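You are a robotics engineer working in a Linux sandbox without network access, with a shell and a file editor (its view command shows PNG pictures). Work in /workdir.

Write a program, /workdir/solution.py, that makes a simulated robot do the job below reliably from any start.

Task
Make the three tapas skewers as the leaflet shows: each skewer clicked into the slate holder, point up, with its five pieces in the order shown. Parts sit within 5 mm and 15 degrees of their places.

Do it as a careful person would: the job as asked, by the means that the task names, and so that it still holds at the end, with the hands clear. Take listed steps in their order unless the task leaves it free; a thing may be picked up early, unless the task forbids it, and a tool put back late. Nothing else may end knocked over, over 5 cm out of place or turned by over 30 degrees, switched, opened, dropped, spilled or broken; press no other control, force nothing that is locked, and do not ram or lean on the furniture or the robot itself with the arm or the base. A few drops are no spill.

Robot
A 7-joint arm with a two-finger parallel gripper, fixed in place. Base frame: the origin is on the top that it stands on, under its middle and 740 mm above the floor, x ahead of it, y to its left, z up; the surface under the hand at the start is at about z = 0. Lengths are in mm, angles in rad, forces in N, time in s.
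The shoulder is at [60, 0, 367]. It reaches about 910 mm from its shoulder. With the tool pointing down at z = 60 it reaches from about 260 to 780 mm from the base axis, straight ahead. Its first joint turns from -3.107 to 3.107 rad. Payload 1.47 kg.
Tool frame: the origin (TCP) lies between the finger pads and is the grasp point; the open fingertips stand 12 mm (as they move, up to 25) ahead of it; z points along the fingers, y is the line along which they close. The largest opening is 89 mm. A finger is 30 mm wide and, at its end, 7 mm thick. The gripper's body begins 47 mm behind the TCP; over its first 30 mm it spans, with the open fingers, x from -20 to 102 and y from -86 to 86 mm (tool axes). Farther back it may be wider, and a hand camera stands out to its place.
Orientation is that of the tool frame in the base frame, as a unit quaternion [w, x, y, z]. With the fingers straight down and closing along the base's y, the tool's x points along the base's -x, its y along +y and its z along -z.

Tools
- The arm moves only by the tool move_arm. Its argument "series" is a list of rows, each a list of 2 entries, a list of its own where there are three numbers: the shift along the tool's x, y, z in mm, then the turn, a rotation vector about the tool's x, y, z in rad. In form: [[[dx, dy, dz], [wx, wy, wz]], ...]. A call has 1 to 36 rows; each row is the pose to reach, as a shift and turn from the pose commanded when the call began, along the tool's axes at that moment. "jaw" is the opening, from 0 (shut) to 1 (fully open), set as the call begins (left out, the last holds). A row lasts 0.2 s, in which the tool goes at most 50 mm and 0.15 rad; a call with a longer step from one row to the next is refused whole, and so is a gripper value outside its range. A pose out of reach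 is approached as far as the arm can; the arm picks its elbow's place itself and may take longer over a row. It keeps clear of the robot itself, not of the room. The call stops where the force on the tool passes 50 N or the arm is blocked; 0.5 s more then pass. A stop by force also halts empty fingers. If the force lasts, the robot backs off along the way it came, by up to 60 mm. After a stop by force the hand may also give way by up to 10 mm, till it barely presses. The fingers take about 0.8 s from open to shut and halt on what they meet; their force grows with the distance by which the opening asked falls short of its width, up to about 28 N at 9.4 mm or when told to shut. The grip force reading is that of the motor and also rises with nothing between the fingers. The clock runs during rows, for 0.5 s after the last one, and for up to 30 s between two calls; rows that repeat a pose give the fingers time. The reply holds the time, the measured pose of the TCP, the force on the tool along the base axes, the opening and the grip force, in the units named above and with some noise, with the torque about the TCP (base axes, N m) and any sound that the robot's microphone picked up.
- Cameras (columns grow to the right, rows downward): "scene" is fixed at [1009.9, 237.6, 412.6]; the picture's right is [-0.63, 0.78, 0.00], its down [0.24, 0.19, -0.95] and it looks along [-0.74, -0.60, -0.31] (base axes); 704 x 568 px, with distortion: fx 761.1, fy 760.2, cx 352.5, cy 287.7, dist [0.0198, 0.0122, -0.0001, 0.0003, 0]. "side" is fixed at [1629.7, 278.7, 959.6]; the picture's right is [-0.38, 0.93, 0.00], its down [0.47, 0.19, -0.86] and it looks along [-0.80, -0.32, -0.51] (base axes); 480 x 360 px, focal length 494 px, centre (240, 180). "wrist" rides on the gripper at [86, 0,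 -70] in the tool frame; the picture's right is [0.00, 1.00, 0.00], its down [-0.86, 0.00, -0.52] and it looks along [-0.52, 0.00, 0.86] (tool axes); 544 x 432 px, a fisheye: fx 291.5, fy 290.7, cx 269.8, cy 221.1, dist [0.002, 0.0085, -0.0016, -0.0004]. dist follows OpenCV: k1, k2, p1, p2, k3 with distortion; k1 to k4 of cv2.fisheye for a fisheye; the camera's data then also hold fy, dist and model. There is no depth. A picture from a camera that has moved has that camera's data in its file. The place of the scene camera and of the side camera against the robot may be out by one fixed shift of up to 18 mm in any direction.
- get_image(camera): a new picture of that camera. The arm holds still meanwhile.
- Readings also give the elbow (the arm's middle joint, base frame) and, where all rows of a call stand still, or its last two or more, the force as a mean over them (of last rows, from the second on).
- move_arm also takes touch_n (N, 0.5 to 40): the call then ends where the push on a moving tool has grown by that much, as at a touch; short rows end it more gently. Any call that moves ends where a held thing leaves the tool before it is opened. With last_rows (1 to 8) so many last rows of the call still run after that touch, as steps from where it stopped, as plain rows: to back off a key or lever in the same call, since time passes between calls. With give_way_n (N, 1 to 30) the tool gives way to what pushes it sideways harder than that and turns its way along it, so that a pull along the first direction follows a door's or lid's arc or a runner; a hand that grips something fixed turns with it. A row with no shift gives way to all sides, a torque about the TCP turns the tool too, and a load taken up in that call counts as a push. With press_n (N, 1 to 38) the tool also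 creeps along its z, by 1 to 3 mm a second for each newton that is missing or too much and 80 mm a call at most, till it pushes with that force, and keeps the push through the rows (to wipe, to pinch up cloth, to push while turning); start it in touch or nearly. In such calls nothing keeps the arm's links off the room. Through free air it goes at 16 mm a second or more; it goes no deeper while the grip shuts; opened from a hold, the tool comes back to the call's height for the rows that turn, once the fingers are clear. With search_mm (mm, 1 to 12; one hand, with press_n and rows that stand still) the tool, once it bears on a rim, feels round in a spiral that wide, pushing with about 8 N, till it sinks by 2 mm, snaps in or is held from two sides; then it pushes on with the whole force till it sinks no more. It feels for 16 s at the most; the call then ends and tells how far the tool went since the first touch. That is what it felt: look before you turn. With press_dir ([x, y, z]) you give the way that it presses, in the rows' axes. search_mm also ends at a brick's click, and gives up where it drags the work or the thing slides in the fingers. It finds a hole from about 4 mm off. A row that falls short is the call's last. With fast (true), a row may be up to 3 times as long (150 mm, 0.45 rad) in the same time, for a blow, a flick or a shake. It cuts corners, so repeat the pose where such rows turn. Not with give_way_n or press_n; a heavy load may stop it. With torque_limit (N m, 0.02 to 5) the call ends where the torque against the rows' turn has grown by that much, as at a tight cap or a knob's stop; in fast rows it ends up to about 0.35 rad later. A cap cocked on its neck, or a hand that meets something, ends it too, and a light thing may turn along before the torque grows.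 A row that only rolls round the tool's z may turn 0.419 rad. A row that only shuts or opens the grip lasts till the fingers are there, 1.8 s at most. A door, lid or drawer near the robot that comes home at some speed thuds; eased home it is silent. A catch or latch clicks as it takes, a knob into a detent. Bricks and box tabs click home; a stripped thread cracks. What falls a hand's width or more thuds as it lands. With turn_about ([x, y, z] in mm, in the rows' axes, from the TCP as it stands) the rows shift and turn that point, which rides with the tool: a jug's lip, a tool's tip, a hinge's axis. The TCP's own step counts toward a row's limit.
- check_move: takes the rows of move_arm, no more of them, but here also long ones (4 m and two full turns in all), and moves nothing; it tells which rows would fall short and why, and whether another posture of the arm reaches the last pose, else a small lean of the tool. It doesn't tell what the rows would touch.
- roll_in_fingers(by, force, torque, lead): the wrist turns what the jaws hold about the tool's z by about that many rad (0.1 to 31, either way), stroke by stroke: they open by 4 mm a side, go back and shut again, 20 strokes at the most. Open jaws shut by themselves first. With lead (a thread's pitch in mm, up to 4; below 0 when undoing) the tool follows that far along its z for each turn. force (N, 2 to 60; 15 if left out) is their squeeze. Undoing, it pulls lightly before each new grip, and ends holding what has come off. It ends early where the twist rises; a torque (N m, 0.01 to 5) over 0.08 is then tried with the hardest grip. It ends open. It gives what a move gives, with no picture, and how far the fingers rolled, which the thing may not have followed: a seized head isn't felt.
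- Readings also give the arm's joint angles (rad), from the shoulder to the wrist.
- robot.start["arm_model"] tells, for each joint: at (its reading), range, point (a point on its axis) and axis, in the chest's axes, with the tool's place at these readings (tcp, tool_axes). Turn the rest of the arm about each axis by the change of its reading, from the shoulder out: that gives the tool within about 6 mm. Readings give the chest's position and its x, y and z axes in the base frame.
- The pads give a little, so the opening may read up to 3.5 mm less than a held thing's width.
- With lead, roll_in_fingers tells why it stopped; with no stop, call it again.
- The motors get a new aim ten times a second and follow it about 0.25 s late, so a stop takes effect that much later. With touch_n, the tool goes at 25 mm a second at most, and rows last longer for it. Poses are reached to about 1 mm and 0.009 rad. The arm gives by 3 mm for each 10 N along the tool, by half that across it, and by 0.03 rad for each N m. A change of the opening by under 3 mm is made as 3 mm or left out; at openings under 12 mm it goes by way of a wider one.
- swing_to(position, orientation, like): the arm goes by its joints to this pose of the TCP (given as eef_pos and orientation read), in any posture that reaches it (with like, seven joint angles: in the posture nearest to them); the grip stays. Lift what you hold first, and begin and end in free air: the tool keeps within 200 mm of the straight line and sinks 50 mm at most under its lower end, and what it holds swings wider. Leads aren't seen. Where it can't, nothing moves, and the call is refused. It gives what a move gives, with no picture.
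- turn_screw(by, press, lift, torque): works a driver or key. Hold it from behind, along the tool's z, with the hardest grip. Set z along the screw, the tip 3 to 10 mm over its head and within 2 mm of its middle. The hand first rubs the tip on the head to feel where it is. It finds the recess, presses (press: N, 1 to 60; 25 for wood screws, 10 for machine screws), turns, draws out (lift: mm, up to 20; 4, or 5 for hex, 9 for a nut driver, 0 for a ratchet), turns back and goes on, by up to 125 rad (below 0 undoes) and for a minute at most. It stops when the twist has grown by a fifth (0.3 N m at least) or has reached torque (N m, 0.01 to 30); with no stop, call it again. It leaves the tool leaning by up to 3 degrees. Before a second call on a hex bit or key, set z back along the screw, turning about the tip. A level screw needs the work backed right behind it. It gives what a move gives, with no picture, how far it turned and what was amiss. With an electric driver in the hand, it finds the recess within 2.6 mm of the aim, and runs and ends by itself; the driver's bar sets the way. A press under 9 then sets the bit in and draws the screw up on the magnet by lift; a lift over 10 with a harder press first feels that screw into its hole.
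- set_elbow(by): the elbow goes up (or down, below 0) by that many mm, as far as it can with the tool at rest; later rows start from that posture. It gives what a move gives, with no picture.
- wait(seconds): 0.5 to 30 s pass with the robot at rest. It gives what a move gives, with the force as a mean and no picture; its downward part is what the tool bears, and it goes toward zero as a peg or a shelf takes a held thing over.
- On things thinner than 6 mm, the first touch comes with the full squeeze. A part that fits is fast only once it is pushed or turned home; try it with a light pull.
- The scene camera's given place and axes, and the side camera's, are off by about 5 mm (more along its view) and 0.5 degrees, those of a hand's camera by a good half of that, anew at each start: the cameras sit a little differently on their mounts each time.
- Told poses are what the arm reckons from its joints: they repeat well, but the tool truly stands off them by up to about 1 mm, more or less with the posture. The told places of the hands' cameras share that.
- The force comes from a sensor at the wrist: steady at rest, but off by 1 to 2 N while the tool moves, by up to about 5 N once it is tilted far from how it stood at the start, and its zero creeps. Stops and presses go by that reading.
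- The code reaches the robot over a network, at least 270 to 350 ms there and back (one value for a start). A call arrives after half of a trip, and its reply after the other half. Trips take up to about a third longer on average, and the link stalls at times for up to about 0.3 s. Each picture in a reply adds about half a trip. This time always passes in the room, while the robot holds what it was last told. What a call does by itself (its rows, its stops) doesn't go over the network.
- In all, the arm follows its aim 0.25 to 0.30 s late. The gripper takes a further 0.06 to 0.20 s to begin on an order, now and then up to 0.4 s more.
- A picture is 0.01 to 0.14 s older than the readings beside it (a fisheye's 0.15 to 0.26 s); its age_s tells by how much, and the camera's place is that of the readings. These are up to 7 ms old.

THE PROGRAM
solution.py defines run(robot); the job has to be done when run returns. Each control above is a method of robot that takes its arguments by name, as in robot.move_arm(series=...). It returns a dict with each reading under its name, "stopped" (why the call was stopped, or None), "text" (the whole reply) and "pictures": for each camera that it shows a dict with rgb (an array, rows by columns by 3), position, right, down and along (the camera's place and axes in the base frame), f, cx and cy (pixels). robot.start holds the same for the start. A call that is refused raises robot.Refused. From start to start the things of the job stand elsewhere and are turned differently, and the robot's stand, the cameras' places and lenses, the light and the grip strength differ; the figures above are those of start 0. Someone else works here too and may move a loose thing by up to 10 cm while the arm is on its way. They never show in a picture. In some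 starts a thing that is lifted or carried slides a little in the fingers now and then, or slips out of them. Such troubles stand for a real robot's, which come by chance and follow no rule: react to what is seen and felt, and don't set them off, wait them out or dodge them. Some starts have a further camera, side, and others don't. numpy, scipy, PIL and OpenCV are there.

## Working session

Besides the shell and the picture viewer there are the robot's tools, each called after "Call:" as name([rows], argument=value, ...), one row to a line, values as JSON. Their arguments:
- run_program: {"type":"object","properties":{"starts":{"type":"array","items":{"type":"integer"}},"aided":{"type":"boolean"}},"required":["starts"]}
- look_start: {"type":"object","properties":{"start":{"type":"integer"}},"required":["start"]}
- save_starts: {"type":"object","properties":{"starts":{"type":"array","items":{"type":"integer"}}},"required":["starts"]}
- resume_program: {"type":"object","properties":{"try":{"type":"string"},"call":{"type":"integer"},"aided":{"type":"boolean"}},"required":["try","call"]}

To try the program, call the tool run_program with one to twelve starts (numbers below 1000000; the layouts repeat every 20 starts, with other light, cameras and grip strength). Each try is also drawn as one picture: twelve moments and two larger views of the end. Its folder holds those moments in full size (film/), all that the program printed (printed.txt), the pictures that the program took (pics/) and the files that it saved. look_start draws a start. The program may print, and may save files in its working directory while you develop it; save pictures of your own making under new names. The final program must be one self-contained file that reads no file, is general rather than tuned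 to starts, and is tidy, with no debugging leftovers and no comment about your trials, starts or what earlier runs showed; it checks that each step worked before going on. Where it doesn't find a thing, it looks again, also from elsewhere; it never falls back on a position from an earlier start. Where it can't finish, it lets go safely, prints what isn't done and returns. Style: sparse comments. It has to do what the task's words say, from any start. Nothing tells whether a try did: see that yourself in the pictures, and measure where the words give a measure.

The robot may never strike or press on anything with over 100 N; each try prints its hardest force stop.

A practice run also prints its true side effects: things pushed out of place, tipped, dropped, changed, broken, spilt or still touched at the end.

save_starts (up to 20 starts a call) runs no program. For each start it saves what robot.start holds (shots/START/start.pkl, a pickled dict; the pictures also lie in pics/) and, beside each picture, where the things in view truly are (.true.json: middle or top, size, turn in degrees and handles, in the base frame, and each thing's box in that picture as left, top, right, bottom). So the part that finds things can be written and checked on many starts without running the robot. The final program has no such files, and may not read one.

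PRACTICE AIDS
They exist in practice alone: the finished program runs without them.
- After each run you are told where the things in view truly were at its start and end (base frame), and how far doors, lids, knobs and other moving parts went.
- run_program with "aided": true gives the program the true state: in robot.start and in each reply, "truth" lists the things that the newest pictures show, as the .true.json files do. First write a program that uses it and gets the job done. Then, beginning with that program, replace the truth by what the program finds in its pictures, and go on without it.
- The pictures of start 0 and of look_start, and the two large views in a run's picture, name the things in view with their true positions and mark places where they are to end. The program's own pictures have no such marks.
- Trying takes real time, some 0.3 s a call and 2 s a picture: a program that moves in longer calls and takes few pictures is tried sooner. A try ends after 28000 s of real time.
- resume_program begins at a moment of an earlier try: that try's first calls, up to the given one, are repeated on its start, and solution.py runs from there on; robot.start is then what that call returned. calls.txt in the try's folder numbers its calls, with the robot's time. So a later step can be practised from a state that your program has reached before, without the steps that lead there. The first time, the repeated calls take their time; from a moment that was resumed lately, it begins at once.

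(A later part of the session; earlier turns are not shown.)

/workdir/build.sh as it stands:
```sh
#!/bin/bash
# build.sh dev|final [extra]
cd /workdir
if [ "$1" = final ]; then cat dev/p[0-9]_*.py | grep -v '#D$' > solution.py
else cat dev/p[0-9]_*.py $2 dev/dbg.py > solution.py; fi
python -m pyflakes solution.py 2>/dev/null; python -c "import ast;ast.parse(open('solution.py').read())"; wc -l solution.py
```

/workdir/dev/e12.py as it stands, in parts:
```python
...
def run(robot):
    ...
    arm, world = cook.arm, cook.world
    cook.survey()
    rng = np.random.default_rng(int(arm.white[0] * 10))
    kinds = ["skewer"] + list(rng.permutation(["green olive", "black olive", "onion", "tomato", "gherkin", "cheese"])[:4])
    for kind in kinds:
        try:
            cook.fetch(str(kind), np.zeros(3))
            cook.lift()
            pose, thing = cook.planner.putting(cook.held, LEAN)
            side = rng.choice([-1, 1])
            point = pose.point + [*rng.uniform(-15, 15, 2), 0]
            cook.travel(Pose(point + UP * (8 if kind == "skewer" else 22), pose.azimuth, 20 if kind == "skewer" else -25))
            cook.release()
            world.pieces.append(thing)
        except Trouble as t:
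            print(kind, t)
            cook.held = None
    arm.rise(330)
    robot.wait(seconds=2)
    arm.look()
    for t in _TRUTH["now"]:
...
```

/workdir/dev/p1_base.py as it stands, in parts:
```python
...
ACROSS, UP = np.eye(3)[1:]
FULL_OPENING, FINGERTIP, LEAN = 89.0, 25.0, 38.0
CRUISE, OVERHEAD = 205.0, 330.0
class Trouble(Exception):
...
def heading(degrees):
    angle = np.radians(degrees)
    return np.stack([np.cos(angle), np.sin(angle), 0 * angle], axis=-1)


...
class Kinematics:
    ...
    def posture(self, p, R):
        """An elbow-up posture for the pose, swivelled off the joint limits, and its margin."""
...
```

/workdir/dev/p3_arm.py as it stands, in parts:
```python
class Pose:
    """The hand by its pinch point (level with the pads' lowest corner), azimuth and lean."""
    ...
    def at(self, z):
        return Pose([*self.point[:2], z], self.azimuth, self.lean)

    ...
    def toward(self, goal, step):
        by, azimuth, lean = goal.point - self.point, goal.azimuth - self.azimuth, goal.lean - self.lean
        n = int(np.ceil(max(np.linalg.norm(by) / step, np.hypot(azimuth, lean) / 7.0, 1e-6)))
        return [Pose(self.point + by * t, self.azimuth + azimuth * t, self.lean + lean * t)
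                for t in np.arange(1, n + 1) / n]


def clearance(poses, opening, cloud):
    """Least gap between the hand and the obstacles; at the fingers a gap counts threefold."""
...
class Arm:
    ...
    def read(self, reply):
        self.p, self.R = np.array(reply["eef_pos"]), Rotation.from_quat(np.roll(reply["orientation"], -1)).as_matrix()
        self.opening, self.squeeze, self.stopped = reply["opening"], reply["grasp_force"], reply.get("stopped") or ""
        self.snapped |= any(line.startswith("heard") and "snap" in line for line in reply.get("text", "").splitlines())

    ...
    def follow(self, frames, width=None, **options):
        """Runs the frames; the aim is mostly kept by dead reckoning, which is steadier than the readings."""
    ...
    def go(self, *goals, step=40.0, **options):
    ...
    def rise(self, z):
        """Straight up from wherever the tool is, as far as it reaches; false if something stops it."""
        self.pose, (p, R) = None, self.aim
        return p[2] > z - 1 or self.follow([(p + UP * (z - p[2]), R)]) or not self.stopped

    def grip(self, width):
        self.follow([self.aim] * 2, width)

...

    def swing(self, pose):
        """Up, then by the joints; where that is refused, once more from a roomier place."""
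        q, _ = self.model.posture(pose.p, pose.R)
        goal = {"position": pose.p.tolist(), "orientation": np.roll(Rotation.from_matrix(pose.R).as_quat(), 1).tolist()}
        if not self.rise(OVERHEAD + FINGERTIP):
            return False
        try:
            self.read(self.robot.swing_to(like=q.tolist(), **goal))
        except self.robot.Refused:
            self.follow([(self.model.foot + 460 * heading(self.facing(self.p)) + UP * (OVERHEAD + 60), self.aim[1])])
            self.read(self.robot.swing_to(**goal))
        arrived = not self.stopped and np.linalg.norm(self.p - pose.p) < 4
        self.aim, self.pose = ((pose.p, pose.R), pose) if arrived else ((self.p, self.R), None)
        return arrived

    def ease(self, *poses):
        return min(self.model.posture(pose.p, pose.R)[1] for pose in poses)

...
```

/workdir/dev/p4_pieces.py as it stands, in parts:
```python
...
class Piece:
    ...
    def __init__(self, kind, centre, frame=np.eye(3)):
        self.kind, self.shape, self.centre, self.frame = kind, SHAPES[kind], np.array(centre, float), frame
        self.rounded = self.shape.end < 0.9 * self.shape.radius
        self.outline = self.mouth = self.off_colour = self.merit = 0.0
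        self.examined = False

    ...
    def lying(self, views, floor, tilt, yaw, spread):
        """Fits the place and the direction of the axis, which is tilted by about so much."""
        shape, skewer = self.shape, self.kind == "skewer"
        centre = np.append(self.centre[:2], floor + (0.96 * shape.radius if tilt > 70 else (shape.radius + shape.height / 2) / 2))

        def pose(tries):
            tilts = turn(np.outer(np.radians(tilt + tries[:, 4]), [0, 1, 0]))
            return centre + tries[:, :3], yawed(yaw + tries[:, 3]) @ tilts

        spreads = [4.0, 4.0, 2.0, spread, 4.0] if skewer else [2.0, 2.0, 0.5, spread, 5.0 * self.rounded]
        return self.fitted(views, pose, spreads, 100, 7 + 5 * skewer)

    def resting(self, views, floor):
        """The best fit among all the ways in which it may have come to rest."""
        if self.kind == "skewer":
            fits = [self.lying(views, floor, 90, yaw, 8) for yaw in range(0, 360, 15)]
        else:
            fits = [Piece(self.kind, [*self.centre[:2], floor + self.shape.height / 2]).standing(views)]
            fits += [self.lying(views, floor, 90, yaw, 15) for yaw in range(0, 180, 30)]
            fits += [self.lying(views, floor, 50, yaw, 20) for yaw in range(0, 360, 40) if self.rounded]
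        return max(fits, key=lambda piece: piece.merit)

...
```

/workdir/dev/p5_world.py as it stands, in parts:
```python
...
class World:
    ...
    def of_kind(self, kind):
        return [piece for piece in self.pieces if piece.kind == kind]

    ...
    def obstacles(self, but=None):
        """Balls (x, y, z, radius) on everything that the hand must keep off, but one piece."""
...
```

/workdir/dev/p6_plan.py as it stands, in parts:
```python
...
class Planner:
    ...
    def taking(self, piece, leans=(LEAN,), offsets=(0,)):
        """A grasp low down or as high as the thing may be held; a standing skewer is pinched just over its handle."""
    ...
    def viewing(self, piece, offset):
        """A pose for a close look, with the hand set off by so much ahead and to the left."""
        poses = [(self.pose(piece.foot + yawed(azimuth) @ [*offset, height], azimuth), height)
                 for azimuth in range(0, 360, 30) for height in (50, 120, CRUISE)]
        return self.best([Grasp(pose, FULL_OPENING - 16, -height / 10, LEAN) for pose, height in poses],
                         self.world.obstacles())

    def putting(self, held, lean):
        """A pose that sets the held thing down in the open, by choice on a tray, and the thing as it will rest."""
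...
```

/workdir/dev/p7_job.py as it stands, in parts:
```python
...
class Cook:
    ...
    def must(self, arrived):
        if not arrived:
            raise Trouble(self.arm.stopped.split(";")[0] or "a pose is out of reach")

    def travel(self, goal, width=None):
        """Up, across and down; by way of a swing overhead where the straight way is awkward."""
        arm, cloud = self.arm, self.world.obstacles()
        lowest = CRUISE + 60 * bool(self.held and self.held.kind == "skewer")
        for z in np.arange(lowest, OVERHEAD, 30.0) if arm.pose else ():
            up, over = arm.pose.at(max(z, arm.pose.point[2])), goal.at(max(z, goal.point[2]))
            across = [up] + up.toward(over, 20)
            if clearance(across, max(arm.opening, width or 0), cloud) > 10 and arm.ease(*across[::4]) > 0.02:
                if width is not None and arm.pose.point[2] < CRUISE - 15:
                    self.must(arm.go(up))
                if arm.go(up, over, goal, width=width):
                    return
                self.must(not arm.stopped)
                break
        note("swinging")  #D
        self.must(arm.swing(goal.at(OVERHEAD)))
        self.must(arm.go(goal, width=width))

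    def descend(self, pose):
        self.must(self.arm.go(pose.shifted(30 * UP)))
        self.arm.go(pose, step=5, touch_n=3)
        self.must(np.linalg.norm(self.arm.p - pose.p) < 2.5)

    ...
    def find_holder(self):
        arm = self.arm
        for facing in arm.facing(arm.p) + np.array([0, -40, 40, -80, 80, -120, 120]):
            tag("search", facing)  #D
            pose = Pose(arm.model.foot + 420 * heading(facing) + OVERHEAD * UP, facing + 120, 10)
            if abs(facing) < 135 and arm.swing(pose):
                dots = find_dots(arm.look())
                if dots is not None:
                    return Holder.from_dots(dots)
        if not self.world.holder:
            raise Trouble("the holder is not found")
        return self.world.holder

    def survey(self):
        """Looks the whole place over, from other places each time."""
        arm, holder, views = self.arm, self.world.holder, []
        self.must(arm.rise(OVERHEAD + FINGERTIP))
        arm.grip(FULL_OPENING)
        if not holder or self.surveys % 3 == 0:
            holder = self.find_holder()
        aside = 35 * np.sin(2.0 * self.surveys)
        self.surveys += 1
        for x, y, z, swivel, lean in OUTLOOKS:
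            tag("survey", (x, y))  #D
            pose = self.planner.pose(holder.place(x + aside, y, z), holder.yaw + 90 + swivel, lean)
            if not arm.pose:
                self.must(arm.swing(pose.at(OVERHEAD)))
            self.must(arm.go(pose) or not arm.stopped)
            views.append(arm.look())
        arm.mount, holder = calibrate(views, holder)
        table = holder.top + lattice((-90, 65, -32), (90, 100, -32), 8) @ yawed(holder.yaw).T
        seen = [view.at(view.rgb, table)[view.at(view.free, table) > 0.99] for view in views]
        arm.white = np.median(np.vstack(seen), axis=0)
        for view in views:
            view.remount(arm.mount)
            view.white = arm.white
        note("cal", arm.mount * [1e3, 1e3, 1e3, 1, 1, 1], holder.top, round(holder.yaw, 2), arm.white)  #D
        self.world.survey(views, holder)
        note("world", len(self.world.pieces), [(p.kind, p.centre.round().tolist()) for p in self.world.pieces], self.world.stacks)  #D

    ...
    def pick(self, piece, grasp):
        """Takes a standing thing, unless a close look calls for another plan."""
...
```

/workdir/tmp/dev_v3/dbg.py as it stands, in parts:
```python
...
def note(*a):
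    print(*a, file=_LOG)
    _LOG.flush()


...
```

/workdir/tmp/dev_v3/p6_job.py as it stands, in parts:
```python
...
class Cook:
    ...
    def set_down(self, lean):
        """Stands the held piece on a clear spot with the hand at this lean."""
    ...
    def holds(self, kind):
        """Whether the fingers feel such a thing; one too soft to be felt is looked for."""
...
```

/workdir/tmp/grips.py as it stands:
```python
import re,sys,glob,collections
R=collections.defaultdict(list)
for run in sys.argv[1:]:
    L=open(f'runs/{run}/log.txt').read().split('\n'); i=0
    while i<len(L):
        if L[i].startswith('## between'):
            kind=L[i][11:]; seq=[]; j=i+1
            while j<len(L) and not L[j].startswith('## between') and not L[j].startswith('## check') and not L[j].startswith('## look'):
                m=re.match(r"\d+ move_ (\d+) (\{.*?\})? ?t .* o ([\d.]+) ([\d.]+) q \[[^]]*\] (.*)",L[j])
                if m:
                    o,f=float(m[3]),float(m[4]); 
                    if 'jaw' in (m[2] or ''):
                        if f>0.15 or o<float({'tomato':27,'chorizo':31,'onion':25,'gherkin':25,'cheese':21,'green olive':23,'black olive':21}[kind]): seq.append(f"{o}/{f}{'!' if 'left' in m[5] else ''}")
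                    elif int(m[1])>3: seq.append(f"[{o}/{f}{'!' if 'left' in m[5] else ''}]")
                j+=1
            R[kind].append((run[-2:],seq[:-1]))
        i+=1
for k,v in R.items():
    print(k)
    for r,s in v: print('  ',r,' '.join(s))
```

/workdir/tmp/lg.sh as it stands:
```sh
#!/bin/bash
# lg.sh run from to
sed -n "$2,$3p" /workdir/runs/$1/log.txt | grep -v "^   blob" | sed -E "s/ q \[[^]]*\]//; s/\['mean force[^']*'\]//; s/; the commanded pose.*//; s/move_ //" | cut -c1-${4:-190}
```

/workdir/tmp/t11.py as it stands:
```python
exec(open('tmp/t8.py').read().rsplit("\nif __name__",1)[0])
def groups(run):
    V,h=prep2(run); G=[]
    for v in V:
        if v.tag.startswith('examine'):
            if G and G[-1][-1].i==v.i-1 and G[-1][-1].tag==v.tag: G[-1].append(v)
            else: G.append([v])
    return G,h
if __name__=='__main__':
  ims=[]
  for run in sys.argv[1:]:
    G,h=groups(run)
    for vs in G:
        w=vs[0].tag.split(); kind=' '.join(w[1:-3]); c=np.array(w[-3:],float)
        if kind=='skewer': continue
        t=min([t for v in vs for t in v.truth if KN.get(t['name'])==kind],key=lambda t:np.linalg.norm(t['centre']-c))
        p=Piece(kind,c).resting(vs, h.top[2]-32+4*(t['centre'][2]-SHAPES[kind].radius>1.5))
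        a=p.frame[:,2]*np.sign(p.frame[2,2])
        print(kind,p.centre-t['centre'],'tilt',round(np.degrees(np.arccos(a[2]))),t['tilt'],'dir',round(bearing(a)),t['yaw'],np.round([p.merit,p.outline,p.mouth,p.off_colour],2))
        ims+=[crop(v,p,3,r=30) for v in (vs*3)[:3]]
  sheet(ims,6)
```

```bash
cd /workdir && ls runs/023_start5 runs/022_start5; grep -h "^EXP chorizo" runs/022_*/log.txt runs/023_*/log.txt | cut -c1-260 | head -50; cat dev/e10.py | sed -n 8,26p
```

```text
runs/022_start5:
calls.txt
film
film.png
log.txt
meta.pkl
pics
printed.txt
solution.py

runs/023_start5:
calls.txt
film
film.png
log.txt
meta.pkl
pics
printed.txt
solution.py
EXP chorizo [  77. -245.   11.] 4.4 28.1/0.1! 25.5/0.9! 26.0/0.0! 25.5/1.7 26.0/0.8 26.0/1.5 25.5/0.4 26.0/1.6 26.0/0.5 26.5/1.1 25.5/0.7 26.0/0.8 26.0/1.0 26.5/0.2
EXP chorizo [   9. -245.   11.] 2.8 31.5/2.0! 26.9/2.5 27.1/2.3 27.6/2.0 26.5/3.1 26.5/2.7 26.5/2.8 26.5/2.6 26.9/2.4 26.5/2.8 27.1/2.3 27.6/1.6 32.4/1.8! 27.6/1.0
EXP chorizo [  76. -245.   11.] 2.0 27.9/1.2 28.3/1.9 27.9/1.8 28.3/1.1 28.9/1.0 28.3/1.2 28.9/1.1 27.9/0.9 27.9/0.5 28.3/1.3 27.9/1.1 28.3/1.1 28.9/1.5 27.9/0.6
EXP chorizo [   9. -246.   11.] 3.6 27.2/2.2 27.2/2.4 27.2/2.7 29.3/1.4! 26.8/0.0! 26.8/0.7 26.4/0.1! 27.2/0.8 26.8/1.5 26.8/1.2 26.4/0.9 26.8/0.6 27.2/1.5 26.4/1.4
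EXP chorizo [  77. -246.   10.] 4.4 26.4/2.1 26.4/1.5 26.1/1.9 26.4/1.5 26.1/2.1 26.4/1.7 26.1/1.5 31.9/2.2! 26.1/1.5 26.1/1.9 25.2/4.5 26.1/2.4 26.4/1.9 26.1/1.3
EXP chorizo [   8. -246.   10.] 2.8 28.1/1.9 27.5/2.2 28.1/1.7 27.5/2.0 28.1/1.7 27.5/2.1 29.6/6.7! 27.5/1.9 28.1/2.2 27.5/1.7 28.1/2.1 27.5/2.2 28.1/1.0 27.5/1.5
EXP chorizo 9.0 1.6 0:28.1/2.4 3:26.9/1.9 6:28.3/1.4 9:28.3/1.0 12:28.8/0.7 15:28.8/0.9 18:28.8/0.3
EXP chorizo 9.0 2.0 1:28.1/1.3 4:28.3/0.9 7:28.3/0.1>28.3/0.2 10:28.1/1.9 13:28.1/1.3 16:28.1/0.6 19:28.1/1.2
EXP chorizo 9.0 2.3 2:27.6/0.8! 5:28.1/1.8 8:28.1/1.0 11:27.1/2.0 14:28.1/0.1!>28.3/0.0 17:28.3/1.2 20:27.1/1.8
EXP chorizo 77.0 1.6 0:28.3/0.5 3:28.8/1.1 6:28.1/1.6 9:28.1/1.8 12:28.3/1.2 15:28.3/0.1!>28.3/0.0 18:28.3/0.9>28.1/0.2
EXP chorizo 77.0 2.0 1:28.1/2.1 4:28.1/2.4 7:28.3/1.6 10:28.3/1.7>28.3/0.3 13:28.8/0.7 16:27.6/0.0!>28.1/1.0 19:28.1/0.1>28.1/0.1
EXP chorizo 77.0 2.3 2:27.6/1.8 5:26.9/1.1 8:28.1/1.1 11:28.1/1.5 14:27.6/1.9 17:28.1/0.5 20:27.6/1.3
EXP chorizo 77.0 1.6 0:28.3/1.2 3:28.9/1.1>28.9/0.4 6:28.3/1.0 9:28.9/1.2 12:28.9/0.7 15:28.3/0.1>28.3/0.0 18:28.3/1.3
EXP chorizo 77.0 2.0 1:27.6/1.8 4:27.9/1.4 7:28.3/0.7! 10:27.9/0.0>27.9/0.0 13:28.3/1.4 16:27.6/0.0>27.6/0.1 19:28.9/1.0
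EXP chorizo 77.0 2.3 2:27.2/1.7 5:27.9/0.1!>27.9/0.1 8:27.6/1.0 11:27.2/0.0!>27.6/1.0 14:27.6/1.1 17:27.9/1.4 20:27.9/0.5
EXP chorizo 9.0 1.6 0:28.3/0.7 3:26.8/0.8 6:26.8/1.8 9:28.3/0.6 12:28.3/0.1>28.3/0.1 15:28.3/0.5 18:28.3/0.0>28.3/0.1
EXP chorizo 9.0 2.0 1:27.9/0.1! 4:28.3/0.5 7:28.3/1.3 10:28.3/0.4>28.3/0.1 13:27.9/1.1 16:28.3/0.4>28.3/0.1 19:27.9/0.1
EXP chorizo 9.0 2.3 2:26.8/1.4 5:27.6/2.1 8:27.6/0.1! 11:27.6/0.5 14:28.3/0.2 17:27.6/1.7>27.6/0.7 20:27.9/0.3
EXP chorizo 76.0 1.6 0:28.3/1.2 3:28.3/0.9 6:28.3/1.0 9:28.3/0.1! 12:29.3/1.2 15:28.9/0.0>28.9/0.1 18:28.3/0.1>28.3/0.0
EXP chorizo 76.0 2.0 1:27.6/1.9 4:27.6/1.8 7:27.6/1.1 10:28.3/1.3>27.6/0.1 13:27.9/0.0>27.9/0.1 16:28.3/0.9 19:27.6/0.5>27.6/0.1
EXP chorizo 76.0 2.3 2:27.9/1.1>27.9/0.4 5:27.9/1.6 8:27.9/1.0 11:26.8/1.5 14:27.9/0.2! 17:27.6/1.2 20:27.6/0.1>27.6/0.0
EXP chorizo 9.0 1.6 0:27.9/2.1 3:27.9/0.0!>27.9/0.1 6:29.3/0.6 9:28.9/0.4>28.9/0.1 12:28.9/0.0>28.9/0.1 15:27.9/0.0>27.9/0.1 18:27.9/0.1>27.9/0.0
EXP chorizo 9.0 2.0 1:28.3/0.5>28.3/1.5 4:28.3/1.7 7:28.3/0.7 10:27.9/0.2>27.9/0.2 13:27.9/0.0>27.6/0.0 16:27.9/0.1>27.9/0.1 19:27.9/0.8>27.9/0.0
EXP chorizo 9.0 2.3 2:27.6/1.0 5:27.9/0.9 8:27.9/1.4 11:27.6/0.0!>27.9/0.2 14:27.9/0.3>27.9/0.0 17:27.9/0.0>27.9/0.0 20:27.9/0.0>27.9/0.1
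    arm, world = cook.arm, cook.world
    cook.survey()
    off = int(arm.white[0] * 7) % 4
    count = {}

    def pinch(piece):
        w = 2 * piece.shape.radius
        k = count[piece.kind] = count.get(piece.kind, -1) + 1
        bite = ((2.0, 2.8, 3.6, 4.4) if piece.kind == "chorizo" else (1.8, 3.2, 5.5, 9.0))[(off + 2 * k + k // 2) % 4]
        same = [t for t in _TRUTH["now"] if KN.get(t["name"]) == piece.kind]
        out = []
        for i in range(14):
            arm.grip(w + (4 if i % 2 else 14))
            arm.follow([arm.aim] * 3, w - bite)
            out.append("%.1f/%.1f%s" % (arm.opening, arm.squeeze, "!" if arm.stopped else ""))
        note("EXP", piece.kind, piece.centre.round(), bite, " ".join(out))
        arm.grip(w + 14)
    cook.pinch = pinch
    for piece in [p for p in world.pieces if p.kind != "cheese"]:
```

```bash
cd /workdir && python - <<'EOF'
def sub(f,a,b,n=1):
    s=open(f).read(); assert s.count(a)>=1,(f,a); open(f,'w').write(s.replace(a,b,n))
f='dev/p7_job.py'
s=open(f).read()
a=s.index('    def travel('); b=s.index('    def descend(')
s=s[:a]+'''    def cross(self, goal, width):
        """Up, across and down; false where that way is awkward for the arm."""
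        arm, cloud = self.arm, self.world.obstacles()
        for z in np.arange(CRUISE + 60 * bool(self.held and self.held.kind == "skewer"), OVERHEAD, 30.0):
            up, over = arm.pose.at(max(z, arm.pose.point[2])), goal.at(max(z, goal.point[2]))
            across = [up] + up.toward(over, 20)
            if clearance(across, max(arm.opening, width or 0), cloud) > 10 and arm.ease(*across[::4]) > 0.02:
                if width is not None and arm.pose.point[2] < CRUISE - 15:
                    self.must(arm.go(up))
                arrived = arm.go(up, over, goal, width=width)
                self.must(not arm.stopped)
                return arrived
        return False

    def travel(self, goal, width=None):
        arm = self.arm
        if not (arm.pose and self.cross(goal, width)):
            note("swinging")  #D
            facing = arm.facing(goal.point)
            self.must(arm.swing(facing, np.clip(goal.azimuth - facing, -120, 120)))
            self.must(self.cross(goal, width))

'''+s[b:]
open(f,'w').write(s)
sub(f,'''            pose = Pose(arm.model.foot + 420 * heading(facing) + OVERHEAD * UP, facing + 120, 10)
            if abs(facing) < 135 and arm.swing(pose):''','''            if abs(facing) < 135 and arm.swing(facing, 120):''')
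sub(f,'''            holder = self.find_holder()
        aside''','''            holder = self.find_holder()
        else:
            self.must(arm.swing(arm.facing(holder.top), 120))
        aside''')
sub(f,'''            if not arm.pose:
                self.must(arm.swing(pose.at(OVERHEAD)))
''','')
sub(f,'''        if not self.world.holder:
            raise Trouble("the holder is not found")
        return self.world.holder
''','''        if not self.world.holder:
            raise Trouble("the holder is not found")
        self.must(arm.swing(arm.facing(self.world.holder.top), 120))
        return self.world.holder
''')
f='dev/p3_arm.py'
s=open(f).read()
a=s.index('    def swing('); b=s.index('    def ease(')
s=s[:a]+'''    def roomy(self, facing, swivel):
        return Pose(self.model.foot + 420 * heading(facing) + OVERHEAD * UP, facing + swivel, 10)

    def swing(self, facing, swivel):
        """Up, then by the joints to a roomy pose; where that is refused, once more from another."""
        pose = self.roomy(facing, swivel)
        goal = {"position": pose.p.tolist(), "orientation": np.roll(Rotation.from_matrix(pose.R).as_quat(), 1).tolist()}
        if not self.rise(OVERHEAD + FINGERTIP):
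            return False
        try:
            self.read(self.robot.swing_to(like=self.model.posture(pose.p, pose.R)[0].tolist(), **goal))
        except self.robot.Refused:
            other = self.roomy(self.facing(self.p), 60)
            self.follow([(other.p, other.R)])
            self.read(self.robot.swing_to(**goal))
        arrived = not self.stopped and np.linalg.norm(self.p - pose.p) < 4
        self.aim, self.pose = ((pose.p, pose.R), pose) if arrived else ((self.p, self.R), None)
        return arrived

'''+s[b:]
open(f,'w').write(s)
sub('dev/p6_plan.py','''for azimuth in range(0, 360, 30) for height in (50, 120, CRUISE)]''','''for azimuth in self.arm.facing(piece.foot) + np.arange(0, 181, 30) for height in (50, 120, CRUISE)]''')
sub('dev/p6_plan.py','-height / 10','-height / 20')
f='dev/p4_pieces.py'
sub(f,'''        self.rounded = self.shape.end < 0.9 * self.shape.radius
''','''        self.rounded = self.shape.end < 0.9 * self.shape.radius
        self.squat = self.rounded and self.shape.height < 2 * self.shape.radius
''')
sub(f,'5.0 * self.rounded]','5.0 * self.squat]')
sub(f,'for yaw in range(0, 360, 40) if self.rounded]','for yaw in range(0, 360, 40) if self.squat]')
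sub(f,'"""The best fit among all the ways in which it may have come to rest."""','"""The best fit among all the ways in which it may have come to rest; only squat balls rest aslant."""')
EOF
python tmp/t11.py 025_start3
cat > dev/e13.py <<'EOF'


def run(robot):
    cook = Cook(robot)
    arm, world = cook.arm, cook.world
    cook.survey()

    def pinch(piece, lean):
        out = []
        for i in range(36):
            arm.grip(40)
            arm.follow([arm.aim] * 3, 30 - 3.4)
            out.append("%.1f/%.1f%s" % (arm.opening, arm.squeeze, "!" if arm.stopped else ""))
        note("EXP", piece.kind, piece.centre.round(), " ".join(out))
        arm.grip(44)
    cook.pinch = pinch
    for piece in world.of_kind("chorizo"):
        try:
            cook.pick(piece, cook.planner.taking(piece))
        except Trouble as t:
            note("T", t)
    arm.rise(300)
EOF
./build.sh dev dev/e13.py
```

```text
cheese [-0.05  0.88  1.24] tilt 90 90 dir 79 154.0 [0.49 0.57 0.05 0.78]
onion [0.04 0.92 1.71] tilt 47 48 dir -60 87.0 [0.62 0.56 0.43 0.75]
green olive [0.06 0.25 0.93] tilt 90 95 dir -93 163.0 [0.57 0.66 0.08 1.01]
black olive [-0.11  0.25 -0.4 ] tilt 90 90 dir 88 -179.0 [0.34 0.46 0.02 1.07]
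black olive [0.12 0.5  1.08] tilt 90 90 dir 93 -179.0 [0.36 0.49 0.07 1.3 ]
black olive [0.17 0.83 0.85] tilt 90 90 dir 83 171.0 [0.42 0.52 0.08 1.12]
black olive [ 0.39  0.95 -0.01] tilt 90 90 dir 37 129.0 [0.43 0.51 0.07 0.94]
black olive [0.1  0.17 0.46] tilt 90 90 dir 80 169.0 [0.42 0.52 0.07 1.06]
black olive [0.05 0.7  1.08] tilt 90 76 dir 37 134.0 [0.39 0.48 0.05 0.9 ]
1479 solution.py
```

Call:
run_program(starts=[1,8], aided=true)

```text
start 1: the program ran to its end; ended at 315 s after 176 calls; force stops 0; side effects: none; picture: runs/026_start1/film.png
truly, at the start (base frame, mm): slate skewer holder middle [275.0, -280.0, 16.0], turned 180.0 degrees; gherkin chunk middle [265.0, -413.0, 8.0], turned 113.0 degrees; pearl onion middle [471.0, -172.0, 14.0], turned 180.0 degrees; cherry tomato middle [120.0, -319.0, 16.0], turned 152.0 degrees; black olive middle [473.0, -235.0, 15.0], turned 180.0 degrees; green olive middle [361.0, -402.0, 13.0], turned 114.0 degrees; chorizo slice middle [77.0, -245.0, 10.0], turned 180.0 degrees; cheese cube middle [71.0, -180.0, 12.0], turned 180.0 degrees; green olive middle [545.0, -300.0, 17.0], turned -163.0 degrees; cheese cube middle [3.0, -180.0, 12.0], turned -163.0 degrees; cherry tomato middle [10.0, -380.0, 16.0], turned -163.0 degrees; chorizo slice middle [9.0, -245.0, 10.0], turned -163.0 degrees; pearl onion middle [539.0, -172.0, 14.0], turned -163.0 degrees; gherkin chunk middle [11.0, -315.0, 12.0], turned -163.0 degrees; green olive middle [609.0, -300.0, 17.0], turned -146.0 degrees; black olive middle [547.0, -235.0, 15.0], turned -163.0 degrees
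truly, at the end (base frame, mm): slate skewer holder middle [275.0, -280.0, 16.0], turned 180.0 degrees; gherkin chunk middle [265.0, -413.0, 8.0], turned 113.0 degrees; pearl onion middle [471.0, -172.0, 14.0], turned 180.0 degrees; cherry tomato middle [120.0, -319.0, 16.0], turned 152.0 degrees; black olive middle [473.0, -235.0, 15.0], turned 180.0 degrees; green olive middle [361.0, -402.0, 13.0], turned 114.0 degrees; chorizo slice middle [80.0, -244.0, 10.0], turned -172.0 degrees; cheese cube middle [71.0, -180.0, 12.0], turned 180.0 degrees; green olive middle [545.0, -300.0, 17.0], turned -163.0 degrees; cheese cube middle [3.0, -180.0, 12.0], turned -163.0 degrees; cherry tomato middle [10.0, -380.0, 16.0], turned -163.0 degrees; chorizo slice middle [12.0, -244.0, 10.0], turned -180.0 degrees; pearl onion middle [539.0, -172.0, 14.0], turned -163.0 degrees; gherkin chunk middle [11.0, -315.0, 12.0], turned -163.0 degrees; green olive middle [609.0, -300.0, 17.0], turned -146.0 degrees; black olive middle [547.0, -235.0, 15.0], turned -163.0 degrees

start 8: the program ran to its end; ended at 304 s after 176 calls; force stops 0; side effects: bd chorizo0 broken; picture: runs/026_start8/film.png
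truly, at the start (base frame, mm): slate skewer holder middle [275.0, -280.0, 16.0], turned 180.0 degrees; gherkin chunk middle [248.0, -411.0, 8.0], turned -125.0 degrees; pearl onion middle [471.0, -172.0, 14.0], turned 180.0 degrees; cherry tomato middle [82.0, -356.0, 16.0], turned 165.0 degrees; black olive middle [473.0, -235.0, 15.0], turned 180.0 degrees; green olive middle [342.0, -392.0, 13.0], turned 42.0 degrees; chorizo slice middle [77.0, -245.0, 10.0], turned 180.0 degrees; cheese cube middle [71.0, -180.0, 12.0], turned 180.0 degrees; green olive middle [545.0, -300.0, 17.0], turned -163.0 degrees; cheese cube middle [3.0, -180.0, 12.0], turned -163.0 degrees; cherry tomato middle [10.0, -380.0, 16.0], turned -163.0 degrees; chorizo slice middle [9.0, -245.0, 10.0], turned -163.0 degrees; pearl onion middle [539.0, -172.0, 14.0], turned -163.0 degrees; gherkin chunk middle [11.0, -315.0, 12.0], turned -163.0 degrees; green olive middle [609.0, -300.0, 17.0], turned -146.0 degrees; black olive middle [547.0, -235.0, 15.0], turned -163.0 degrees
truly, at the end (base frame, mm): slate skewer holder middle [275.0, -280.0, 16.0], turned 180.0 degrees; gherkin chunk middle [248.0, -411.0, 8.0], turned -125.0 degrees; pearl onion middle [471.0, -172.0, 14.0], turned 180.0 degrees; cherry tomato middle [82.0, -356.0, 16.0], turned 165.0 degrees; black olive middle [473.0, -235.0, 15.0], turned 180.0 degrees; green olive middle [342.0, -392.0, 13.0], turned 42.0 degrees; chorizo slice middle [78.0, -245.0, 10.0], turned -173.0 degrees; cheese cube middle [71.0, -180.0, 12.0], turned 180.0 degrees; green olive middle [545.0, -300.0, 17.0], turned -163.0 degrees; cheese cube middle [3.0, -180.0, 12.0], turned -163.0 degrees; cherry tomato middle [10.0, -380.0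, 16.0], turned -163.0 degrees; chorizo slice middle [13.0, -244.0, 10.0], turned -180.0 degrees; pearl onion middle [539.0, -172.0, 14.0], turned -163.0 degrees; gherkin chunk middle [11.0, -315.0, 12.0], turned -163.0 degrees; green olive middle [609.0, -300.0, 17.0], turned -146.0 degrees; black olive middle [547.0, -235.0, 15.0], turned -163.0 degrees
```

```bash
cd /workdir && grep -h "^EXP" runs/026_start1/log.txt runs/026_start8/log.txt; grep -h "^grasp" runs/026_*/log.txt; python tmp/grips.py 021_start1 021_start2 021_start4 021_start5 021_start8 025_start3 | grep -A12 "^chorizo" | cut -c1-140
```

```text
EXP chorizo [  77. -246.   10.] 26.5/1.6 26.9/1.7 26.5/2.0 26.9/1.6 26.5/2.0 26.9/1.5 26.0/1.6 26.5/2.4 26.9/1.4 28.1/0.9! 27.1/2.4! 28.8/1.8! 27.1/0.8! 26.9/1.0! 27.1/0.7! 27.1/2.4! 27.1/0.5 26.9/2.0 27.1/1.4 26.9/1.5 27.1/1.0 26.9/1.3 27.1/1.5 26.9/0.9 26.9/0.1! 26.9/1.5 27.1/0.6 26.9/1.2 27.6/1.4 26.9/1.4 26.5/1.6 27.1/0.7 26.9/1.3 27.6/2.5 26.9/0.9 27.1/0.8
EXP chorizo [   9. -246.   10.] 27.6/2.9 27.6/2.6 27.6/2.5 27.6/2.7 27.6/1.9 27.6/2.9 27.6/2.6 27.6/2.3 27.1/2.7 27.1/2.9 27.1/2.8 27.1/2.8 27.1/2.5 27.1/3.1 27.1/2.3 28.1/0.1! 27.1/0.1 26.5/0.3 26.9/0.3 26.9/1.1 27.1/0.8 26.5/0.6 26.9/1.0 27.1/1.0 27.1/0.3 27.1/0.1 27.1/0.0 27.1/0.1 27.1/0.0 27.1/0.1 27.1/0.2 27.1/0.0 27.1/0.0 27.1/0.1 27.1/0.1 27.1/0.1
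EXP chorizo [  77. -246.   11.] 27.3/1.3 27.3/2.0 26.7/1.3 25.2/19.7 26.7/1.5 27.3/1.1 26.7/1.5 27.3/1.4 27.5/1.1 26.7/1.4 27.3/1.7 26.7/1.0 27.3/0.6 26.7/1.0 27.3/1.0 27.5/0.9 26.7/0.4 27.3/1.0 26.7/1.2 27.3/1.5 26.7/1.7 27.3/1.3 27.5/0.6 26.7/1.0 27.3/1.2 26.7/1.2 26.7/0.6 26.4/1.4 27.3/1.0 27.3/0.4 26.7/1.0 27.3/1.0 26.7/1.4 27.3/0.0 26.7/1.9 27.3/1.0
EXP chorizo [   9. -245.   11.] 27.3/2.3 27.3/2.6 27.3/2.4 28.4/4.6! 27.3/2.0 27.3/2.8 27.3/2.2 27.3/2.4 29.9/4.9! 27.3/1.8 27.3/1.9 27.3/2.4 29.6/7.1! 27.3/2.0 27.3/1.8 28.1/4.3! 27.3/2.1 27.3/1.2! 26.7/1.4 27.3/1.3 26.7/0.8 27.3/1.1 26.7/0.7 27.3/0.8 26.7/1.3 27.3/1.6 26.7/1.6 27.3/1.3 27.3/1.8! 26.1/1.8 26.7/0.8! 27.3/0.9 26.7/0.0! 26.7/0.0 26.7/0.2 26.7/0.1
grasp [  76.1 -244.2   10.3] 30 46 2.5 12.7
grasp [   8.4 -244.3   10.3] 20 46 2.5 12.6
grasp [  76.7 -244.5   10.6] 40 46 2.5 12.7
grasp [   9.1 -244.6   10.6] 20 46 2.5 12.6
chorizo
   t1 28.8/1.2 28.8/1.0 [28.8/1.2] [28.8/0.7] 42.1/0.2
   t1 28.3/1.8 28.3/2.0 [28.3/1.5] [28.3/2.3]
   t2 32.9/0.2 29.2/0.7 29.2/0.9 [29.2/0.6] [29.2/0.5]
   t2 33.1/0.2 28.3/1.0 28.3/0.6 [28.3/1.0] [28.3/1.0]
   t4 28.4/1.1 28.4/1.0 [28.4/1.1] [28.4/1.2]
   t4 28.7/1.2 28.7/1.0 [28.7/1.0] [28.7/1.2]
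   t5 28.9/1.6 28.9/0.4
   t5 27.9/1.7 27.9/1.8 [27.9/1.6] [27.9/1.6]
   t5 29.3/0.9 29.3/0.7 [28.9/0.1] [28.9/0.1] [88.7/0.1] [88.7/0.0] [88.7/0.1] [88.7/0.1] [88.7/0.1] [88.7/0.0]
   t5 33.2/0.2 28.9/1.2 28.9/1.3 [28.9/0.7] [28.9/0.9]
   t8 27.3/1.7 27.3/2.0 [27.3/1.1] [27.3/1.1] 42.0/0.2
   t8 28.4/1.2 28.4/1.2 [28.4/1.3] [28.4/1.5]
```

```bash
cd /workdir && python - <<'EOF'
s=open('dev/e12.py').read()
s=s.replace('pose, thing = cook.planner.putting(cook.held, LEAN)','pose, thing = cook.planner.putting(cook.held, LEAN if kind == "skewer" else -12)')
s=s.replace('''            cook.travel(Pose(point + UP * (8 if kind == "skewer" else 22), pose.azimuth, 20 if kind == "skewer" else -25))
''','''            cook.travel(Pose(point + UP * (8 if kind == "skewer" else 22), pose.azimuth, 38 + 18 * side if kind == "skewer" else -12))
''')
s=s.replace("except Trouble as t:\n            print(kind, t)\n            cook.held = None","except cook.mishaps as t:\n            print(kind, t)\n            if cook.holds():\n                cook.set_down()\n            cook.survey()")
open('dev/e12.py','w').write(s)
EOF
./build.sh dev dev/e12.py
```

```text
1497 solution.py
```

Call:
run_program(starts=[9,4], aided=true)

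```text
start 9: the program ran to its end; ended at 1052 s after 464 calls; force stops 0; side effects: none; picture: runs/027_start9/film.png
truly, at the start (base frame, mm): slate skewer holder middle [175.0, -330.0, 16.0], turned 180.0 degrees; gherkin chunk middle [19.0, -467.0, 12.0], turned 19.0 degrees; pearl onion middle [371.0, -222.0, 14.0], turned 180.0 degrees; cherry tomato middle [198.0, -453.0, 12.0], turned 5.0 degrees; black olive middle [373.0, -285.0, 15.0], turned 180.0 degrees; green olive middle [375.0, -350.0, 17.0], turned 180.0 degrees; chorizo slice middle [-23.0, -295.0, 10.0], turned 180.0 degrees; cheese cube middle [-29.0, -230.0, 12.0], turned 180.0 degrees; green olive middle [445.0, -350.0, 17.0], turned -163.0 degrees; cheese cube middle [-97.0, -230.0, 12.0], turned -163.0 degrees; cherry tomato middle [-90.0, -430.0, 16.0], turned -163.0 degrees; chorizo slice middle [-91.0, -295.0, 10.0], turned -163.0 degrees; pearl onion middle [439.0, -222.0, 14.0], turned -163.0 degrees; gherkin chunk middle [-89.0, -365.0, 12.0], turned -163.0 degrees; green olive middle [509.0, -350.0, 17.0], turned -146.0 degrees; black olive middle [447.0, -285.0, 15.0], turned -163.0 degrees
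truly, at the end (base frame, mm): slate skewer holder middle [175.0, -330.0, 16.0], turned 180.0 degrees; gherkin chunk middle [244.0, -330.0, 62.0], turned 141.0 degrees; pearl onion middle [105.0, -331.0, 76.0], turned 140.0 degrees; cherry tomato middle [175.0, -330.0, 136.0], turned -113.0 degrees; black olive middle [104.0, -330.0, 139.0], turned -152.0 degrees; green olive middle [244.0, -329.0, 149.0], turned -150.0 degrees; chorizo slice middle [104.0, -331.0, 60.0], turned -111.0 degrees; cheese cube middle [175.0, -330.0, 74.0], turned -90.0 degrees; green olive middle [174.0, -329.0, 95.0], turned -157.0 degrees; cheese cube middle [175.0, -330.0, 116.0], turned -90.0 degrees; cherry tomato middle [245.0, -329.0, 102.0], turned -158.0 degrees; chorizo slice middle [174.0, -330.0, 60.0], turned -82.0 degrees; pearl onion middle [245.0, -330.0, 80.0], turned -158.0 degrees; gherkin chunk middle [105.0, -329.0, 94.0], turned -168.0 degrees; green olive middle [105.0, -330.0, 115.0], turned -150.0 degrees; black olive middle [245.0, -330.0, 125.0], turned -172.0 degrees
onion the onion is gone from its place

start 4: the program ran to its end; ended at 1048 s after 497 calls; force stops 0; side effects: none; picture: runs/027_start4/film.png
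truly, at the start (base frame, mm): slate skewer holder middle [275.0, -280.0, 16.0], turned 180.0 degrees; gherkin chunk middle [160.0, -372.0, 8.0], turned -130.0 degrees; pearl onion middle [471.0, -172.0, 14.0], turned 180.0 degrees; cherry tomato middle [61.0, -410.0, 16.0], turned 13.0 degrees; black olive middle [473.0, -235.0, 15.0], turned 180.0 degrees; green olive middle [266.0, -392.0, 13.0], turned -125.0 degrees; chorizo slice middle [77.0, -245.0, 10.0], turned 180.0 degrees; cheese cube middle [71.0, -180.0, 12.0], turned 180.0 degrees; green olive middle [545.0, -300.0, 17.0], turned -163.0 degrees; cheese cube middle [3.0, -180.0, 12.0], turned -163.0 degrees; cherry tomato middle [10.0, -380.0, 16.0], turned -163.0 degrees; chorizo slice middle [9.0, -245.0, 10.0], turned -163.0 degrees; pearl onion middle [539.0, -172.0, 14.0], turned -163.0 degrees; gherkin chunk middle [11.0, -315.0, 12.0], turned -163.0 degrees; green olive middle [609.0, -300.0, 17.0], turned -146.0 degrees; black olive middle [547.0, -235.0, 15.0], turned -163.0 degrees
truly, at the end (base frame, mm): slate skewer holder middle [275.0, -280.0, 16.0], turned 180.0 degrees; gherkin chunk middle [345.0, -280.0, 62.0], turned -99.0 degrees; pearl onion middle [345.0, -280.0, 80.0], turned 179.0 degrees; cherry tomato middle [275.0, -279.0, 136.0], turned 158.0 degrees; black olive middle [344.0, -280.0, 125.0], turned 180.0 degrees; green olive middle [345.0, -280.0, 149.0], turned -23.0 degrees; chorizo slice middle [275.0, -280.0, 60.0], turned -127.0 degrees; cheese cube middle [275.0, -280.0, 74.0], turned 180.0 degrees; green olive middle [274.0, -279.0, 95.0], turned -158.0 degrees; cheese cube middle [276.0, -281.0, 116.0], turned 180.0 degrees; cherry tomato middle [344.0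, -280.0, 102.0], turned 158.0 degrees; chorizo slice middle [205.0, -280.0, 60.0], turned -94.0 degrees; pearl onion middle [205.0, -280.0, 76.0], turned 119.0 degrees; gherkin chunk middle [204.0, -281.0, 94.0], turned -112.0 degrees; green olive middle [204.0, -280.0, 115.0], turned -136.0 degrees; black olive middle [205.0, -279.0, 139.0], turned -158.0 degrees
onion the onion is gone from its place
black olive the black olive is not between the fingers
Mishap: the skewer has slipped
```

```bash
cd /workdir && for r in 027_start9 027_start4; do echo "== $r"; grep -n "MISHAP\|## examine\|rearrange\|aside\|swinging\|REFUSED\|^rim\|FALLEN\|JOB\|suspect\|left the\|out of reach" runs/$r/log.txt | sed -E 's/ F \[[^]]*\]//' | cut -c1-170 | uniq -f1 | head -50; done
```

```text
== 027_start9
140:   suspect skewer [-194.5 -395.    19.6] [-0.9 -0.5  0. ] [0.61, 0.54, 0.71, 1.5]
160:FALLEN black olive [-32.0, -428.0, 14.0] 104 59.0
161:FALLEN green olive [390.0, -298.0, 15.0] 90 111.0
162:FALLEN gherkin chunk [-112.0, -368.0, 16.0] 90 7.0
163:## JOB
207:   suspect gherkin [-112.9 -368.1   14.3] [-0.1  1.   0. ] [0.4, 0.54, 0.0, 1.1]
208:   suspect gherkin [ 348.2 -200.5   12.3] [0. 0. 1.] [0.3, 0.5, 0.58, 3.36]
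209:   suspect skewer [-197.5 -396.3   13.5] [-0.8 -0.5  0.1] [0.51, 0.58, 0.32, 1.54]
227:rim [ 0.4 -0.3  0.2]
257:rim [-0.3 -0.8 -0.2]
273:## examine skewer -197.5 -396.3 13.5
290:## rearrange skewer -149 -22 65 6.2
297:## aside skewer [-175.  -386.3   24.3] 0 65
319:rim [-0.5  0.2 -0.1]
537:## examine gherkin -112.9 -368.1 14.3
551:## rearrange gherkin -82 -12 65 6.7
558:## aside gherkin [-125.  -410.9   12.3] 0 65
650:## examine green olive 391.8 -297.2 17.3
664:## rearrange green olive 21 -12 65 8.7
671:## aside green olive [ 425.1 -264.    17.3] 100 65
759:## examine black olive -32.6 -427.3 15.3
774:## rearrange black olive -25 -12 65 6.4
781:## aside black olive [ 425.1 -264.    15.3] 100 65
== 027_start4
109:   suspect skewer [ -78.  -375.5    9. ] [-0.8 -0.6  0. ] [0.67, 0.53, 0.96, 1.69]
204:FALLEN cherry tomato [14.0, -392.0, 16.0] 90 68.0
205:## JOB
264:MISHAP the skewer has slipped
309:   suspect skewer [ -79.1 -375.9    6.7] [-0.8 -0.6 -0. ] [0.68, 0.54, 0.96, 1.71]
310:   suspect skewer [-174.5 -441.1    4.8] [0.8 0.6 0. ] [0.01, 0.09, 1.07, 3.74]
328:rim [-0.7  0.1  0.1]
360:rim [ 0.2 -0.2 -0.1]
376:## examine skewer -79.1 -375.9 6.7
393:## rearrange skewer -145 -24 65 6.3
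401:## aside skewer [ -75.  -385.4   24.9] 40 65
423:rim [-0.5 -0.4 -0. ]
594:## examine tomato 13.4 -391.5 16.9
608:## rearrange tomato 24 38 65 8.8
615:## aside tomato [ -75.  -385.4   16.9] 60 65
626:## examine tomato -76.5 -381.7 16.9
640:## rearrange tomato 73 0 42 8.7
647:## aside tomato [ -75.  -385.4   16.9] 80 42
658:## examine tomato -74.6 -384.9 16.9
672:## rearrange tomato 3 25 65 10.8
679:## aside tomato [ -75.  -385.4   16.9] 60 65
```

```bash
cd /workdir && tmp/lg.sh 027_start4 244 266 200; python tmp/t11.py 027_start4 027_start9; tmp/lg.sh 027_start4 608 626 160
```

```text
skewer? [ 549.7 -385.     0. ] 0.34
skewer? [ 629.7 -385.2    0. ] 0.26
skewer? [ 428.2 -478.     0. ] 0.08
skewer? [ 470.7 -366.     0. ] 0.07
skewer? [ 559.  -290.5    0. ] 0.07
skewer? [ 608.  -292.7    0. ] 0.07
handle [ 550.  -385.1   24.5] [0.5, 1.79]
handle [ 630.2 -385.4   24.5] [0.47, 2.41]
handle [ -65.5 -367.9   24.5] [0.32, 1.84]
world 18 [('skewer', [550.0, -385.0, 24.0]), ('skewer', [630.0, -385.0, 24.0]), ('skewer', [-66.0, -368.0, 24.0]), ('gherkin', [469.0, -316.0, 12.0]), ('green olive', [545.0, -300.0, 17.0]), ('green o
## skewer 0
grasp [ -65.5 -367.9   24.5] 50 28 41.5 13.2
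## look skewer
114 19 {'jaw': 0.31} t 259.2 p [-68.9, -372.6, 119.3] F [-2.5, 0.1, -0.2] o 28.4 0.0  
115 pic 39 wrist
seen skewer [ -64.4 -365.9   24.5] [0.23, 0.42, 0.0, 1.58]
116 2  t 261.2 p [-66.8, -370.7, 104.9] F [-2.5, -0.3, -0.2] o 28.4 0.0  
117 7 {'touch_n': 3} t 263.6 p [-68.2, -370.2, 74.9] F [-2.4, -0.2, 0.1] o 28.4 0.0  
118 2 {'jaw': 0.0} t 265.3 p [-68.2, -370.1, 75.0] F [-2.1, -0.1, 0.0] o 0.0 23.1  
119 2 {'jaw': 0.0} t 266.6 p [-68.2, -370.1, 75.0] F [-2.4, -0.3, 0.0] o 0.0 22.8  
MISHAP the skewer has slipped
120 7  t 269.0 p [-67.9, -370.2, 355.5] F [-2.1, 0.0, -0.2] o 0.0 22.5  
121 2 {'jaw': 1.0} t 271.2 p [-67.7, -370.2, 354.6] F [-2.5, -0.1, -0.1] o 88.7 0.1  
tomato [-0.55  0.35  0.64] tilt 40 90 dir 23 68.0 [0.74 0.73 0.4  1.12]
tomato [ 0.03 -0.26  1.09] tilt 42 71 dir 73 72.0 [0.76 0.74 0.39 0.96]
tomato [ 0.17  0.18 -0.6 ] tilt 45 48 dir 3 79.0 [0.79 0.74 0.52 1.13]
gherkin [-0.08  0.05 -0.44] tilt 90 90 dir 98 7.0 [0.43 0.52 0.09 1.09]
green olive [ 0.33 -0.67  1.26] tilt 90 90 dir -157 111.0 [0.57 0.67 0.07 1.06]
black olive [-0.14  0.37  1.47] tilt 90 104 dir 155 59.0 [0.36 0.5  0.03 1.23]
## rearrange tomato 24 38 65 8.8
316 5  t 684.1 p [-20.0, -465.7, 234.6] F [-3.1, -1.7, -0.4] o 88.7 0.3  
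317 8 {'jaw': 0.47} t 686.6 p [7.1, -394.6, 83.2] F [-3.2, -1.9, -0.3] o 42.0 0.0  
318 2  t 687.9 p [7.2, -394.4, 68.2] F [-3.1, -1.7, -0.2] o 42.0 0.2  
319 7 {'touch_n': 3} t 690.1 p [7.1, -395.0, 38.5] F [-3.0, -1.8, -0.2] o 42.0 0.0  
320 2 {'jaw': 0.24} t 691.8 p [7.1, -394.8, 38.8] F [-3.0, -1.8, 0.0] o 24.0 7.4  
321 2 {'jaw': 0.24} t 693.1 p [7.1, -394.8, 38.8] F [-3.0, -1.7, 0.0] o 24.0 7.2  
## aside tomato [ -75.  -385.4   16.9] 60 65
322 4  t 695.1 p [7.2, -394.1, 63.4] F [-3.3, -1.8, -0.4] o 24.0 6.8  
323 17  t 699.6 p [-83.5, -399.6, 72.4] F [-2.9, -0.6, -0.5] o 24.0 7.8  
324 23 {'touch_n': 2} t 704.7 p [-83.1, -399.2, 34.0] F [-2.7, 0.0, 0.8] o 24.0 8.1 stopped in row 21: the force on the tool changed by as much as was asked
325 2 {'jaw': 0.43} t 706.4 p [-83.3, -399.4, 34.0] F [-3.0, -0.5, -0.2] o 37.6 0.1  
grasp [ -75.  -385.4   16.9] 60 42 2.5 13.4
## look tomato
326 6  t 708.9 p [-82.7, -400.0, 229.8] F [-2.9, -0.4, -0.5] o 37.6 0.1  
327 10 {'jaw': 0.47} t 711.8 p [-77.3, -389.9, 81.1] F [-2.3, -0.8, -0.1] o 41.7 0.0  
328 pic 87 wrist
seen tomato [ -76.3 -381.7   16.9] [0.73, 0.74, 0.31, 0.9]
## examine tomato -76.5 -381.7 16.9
```

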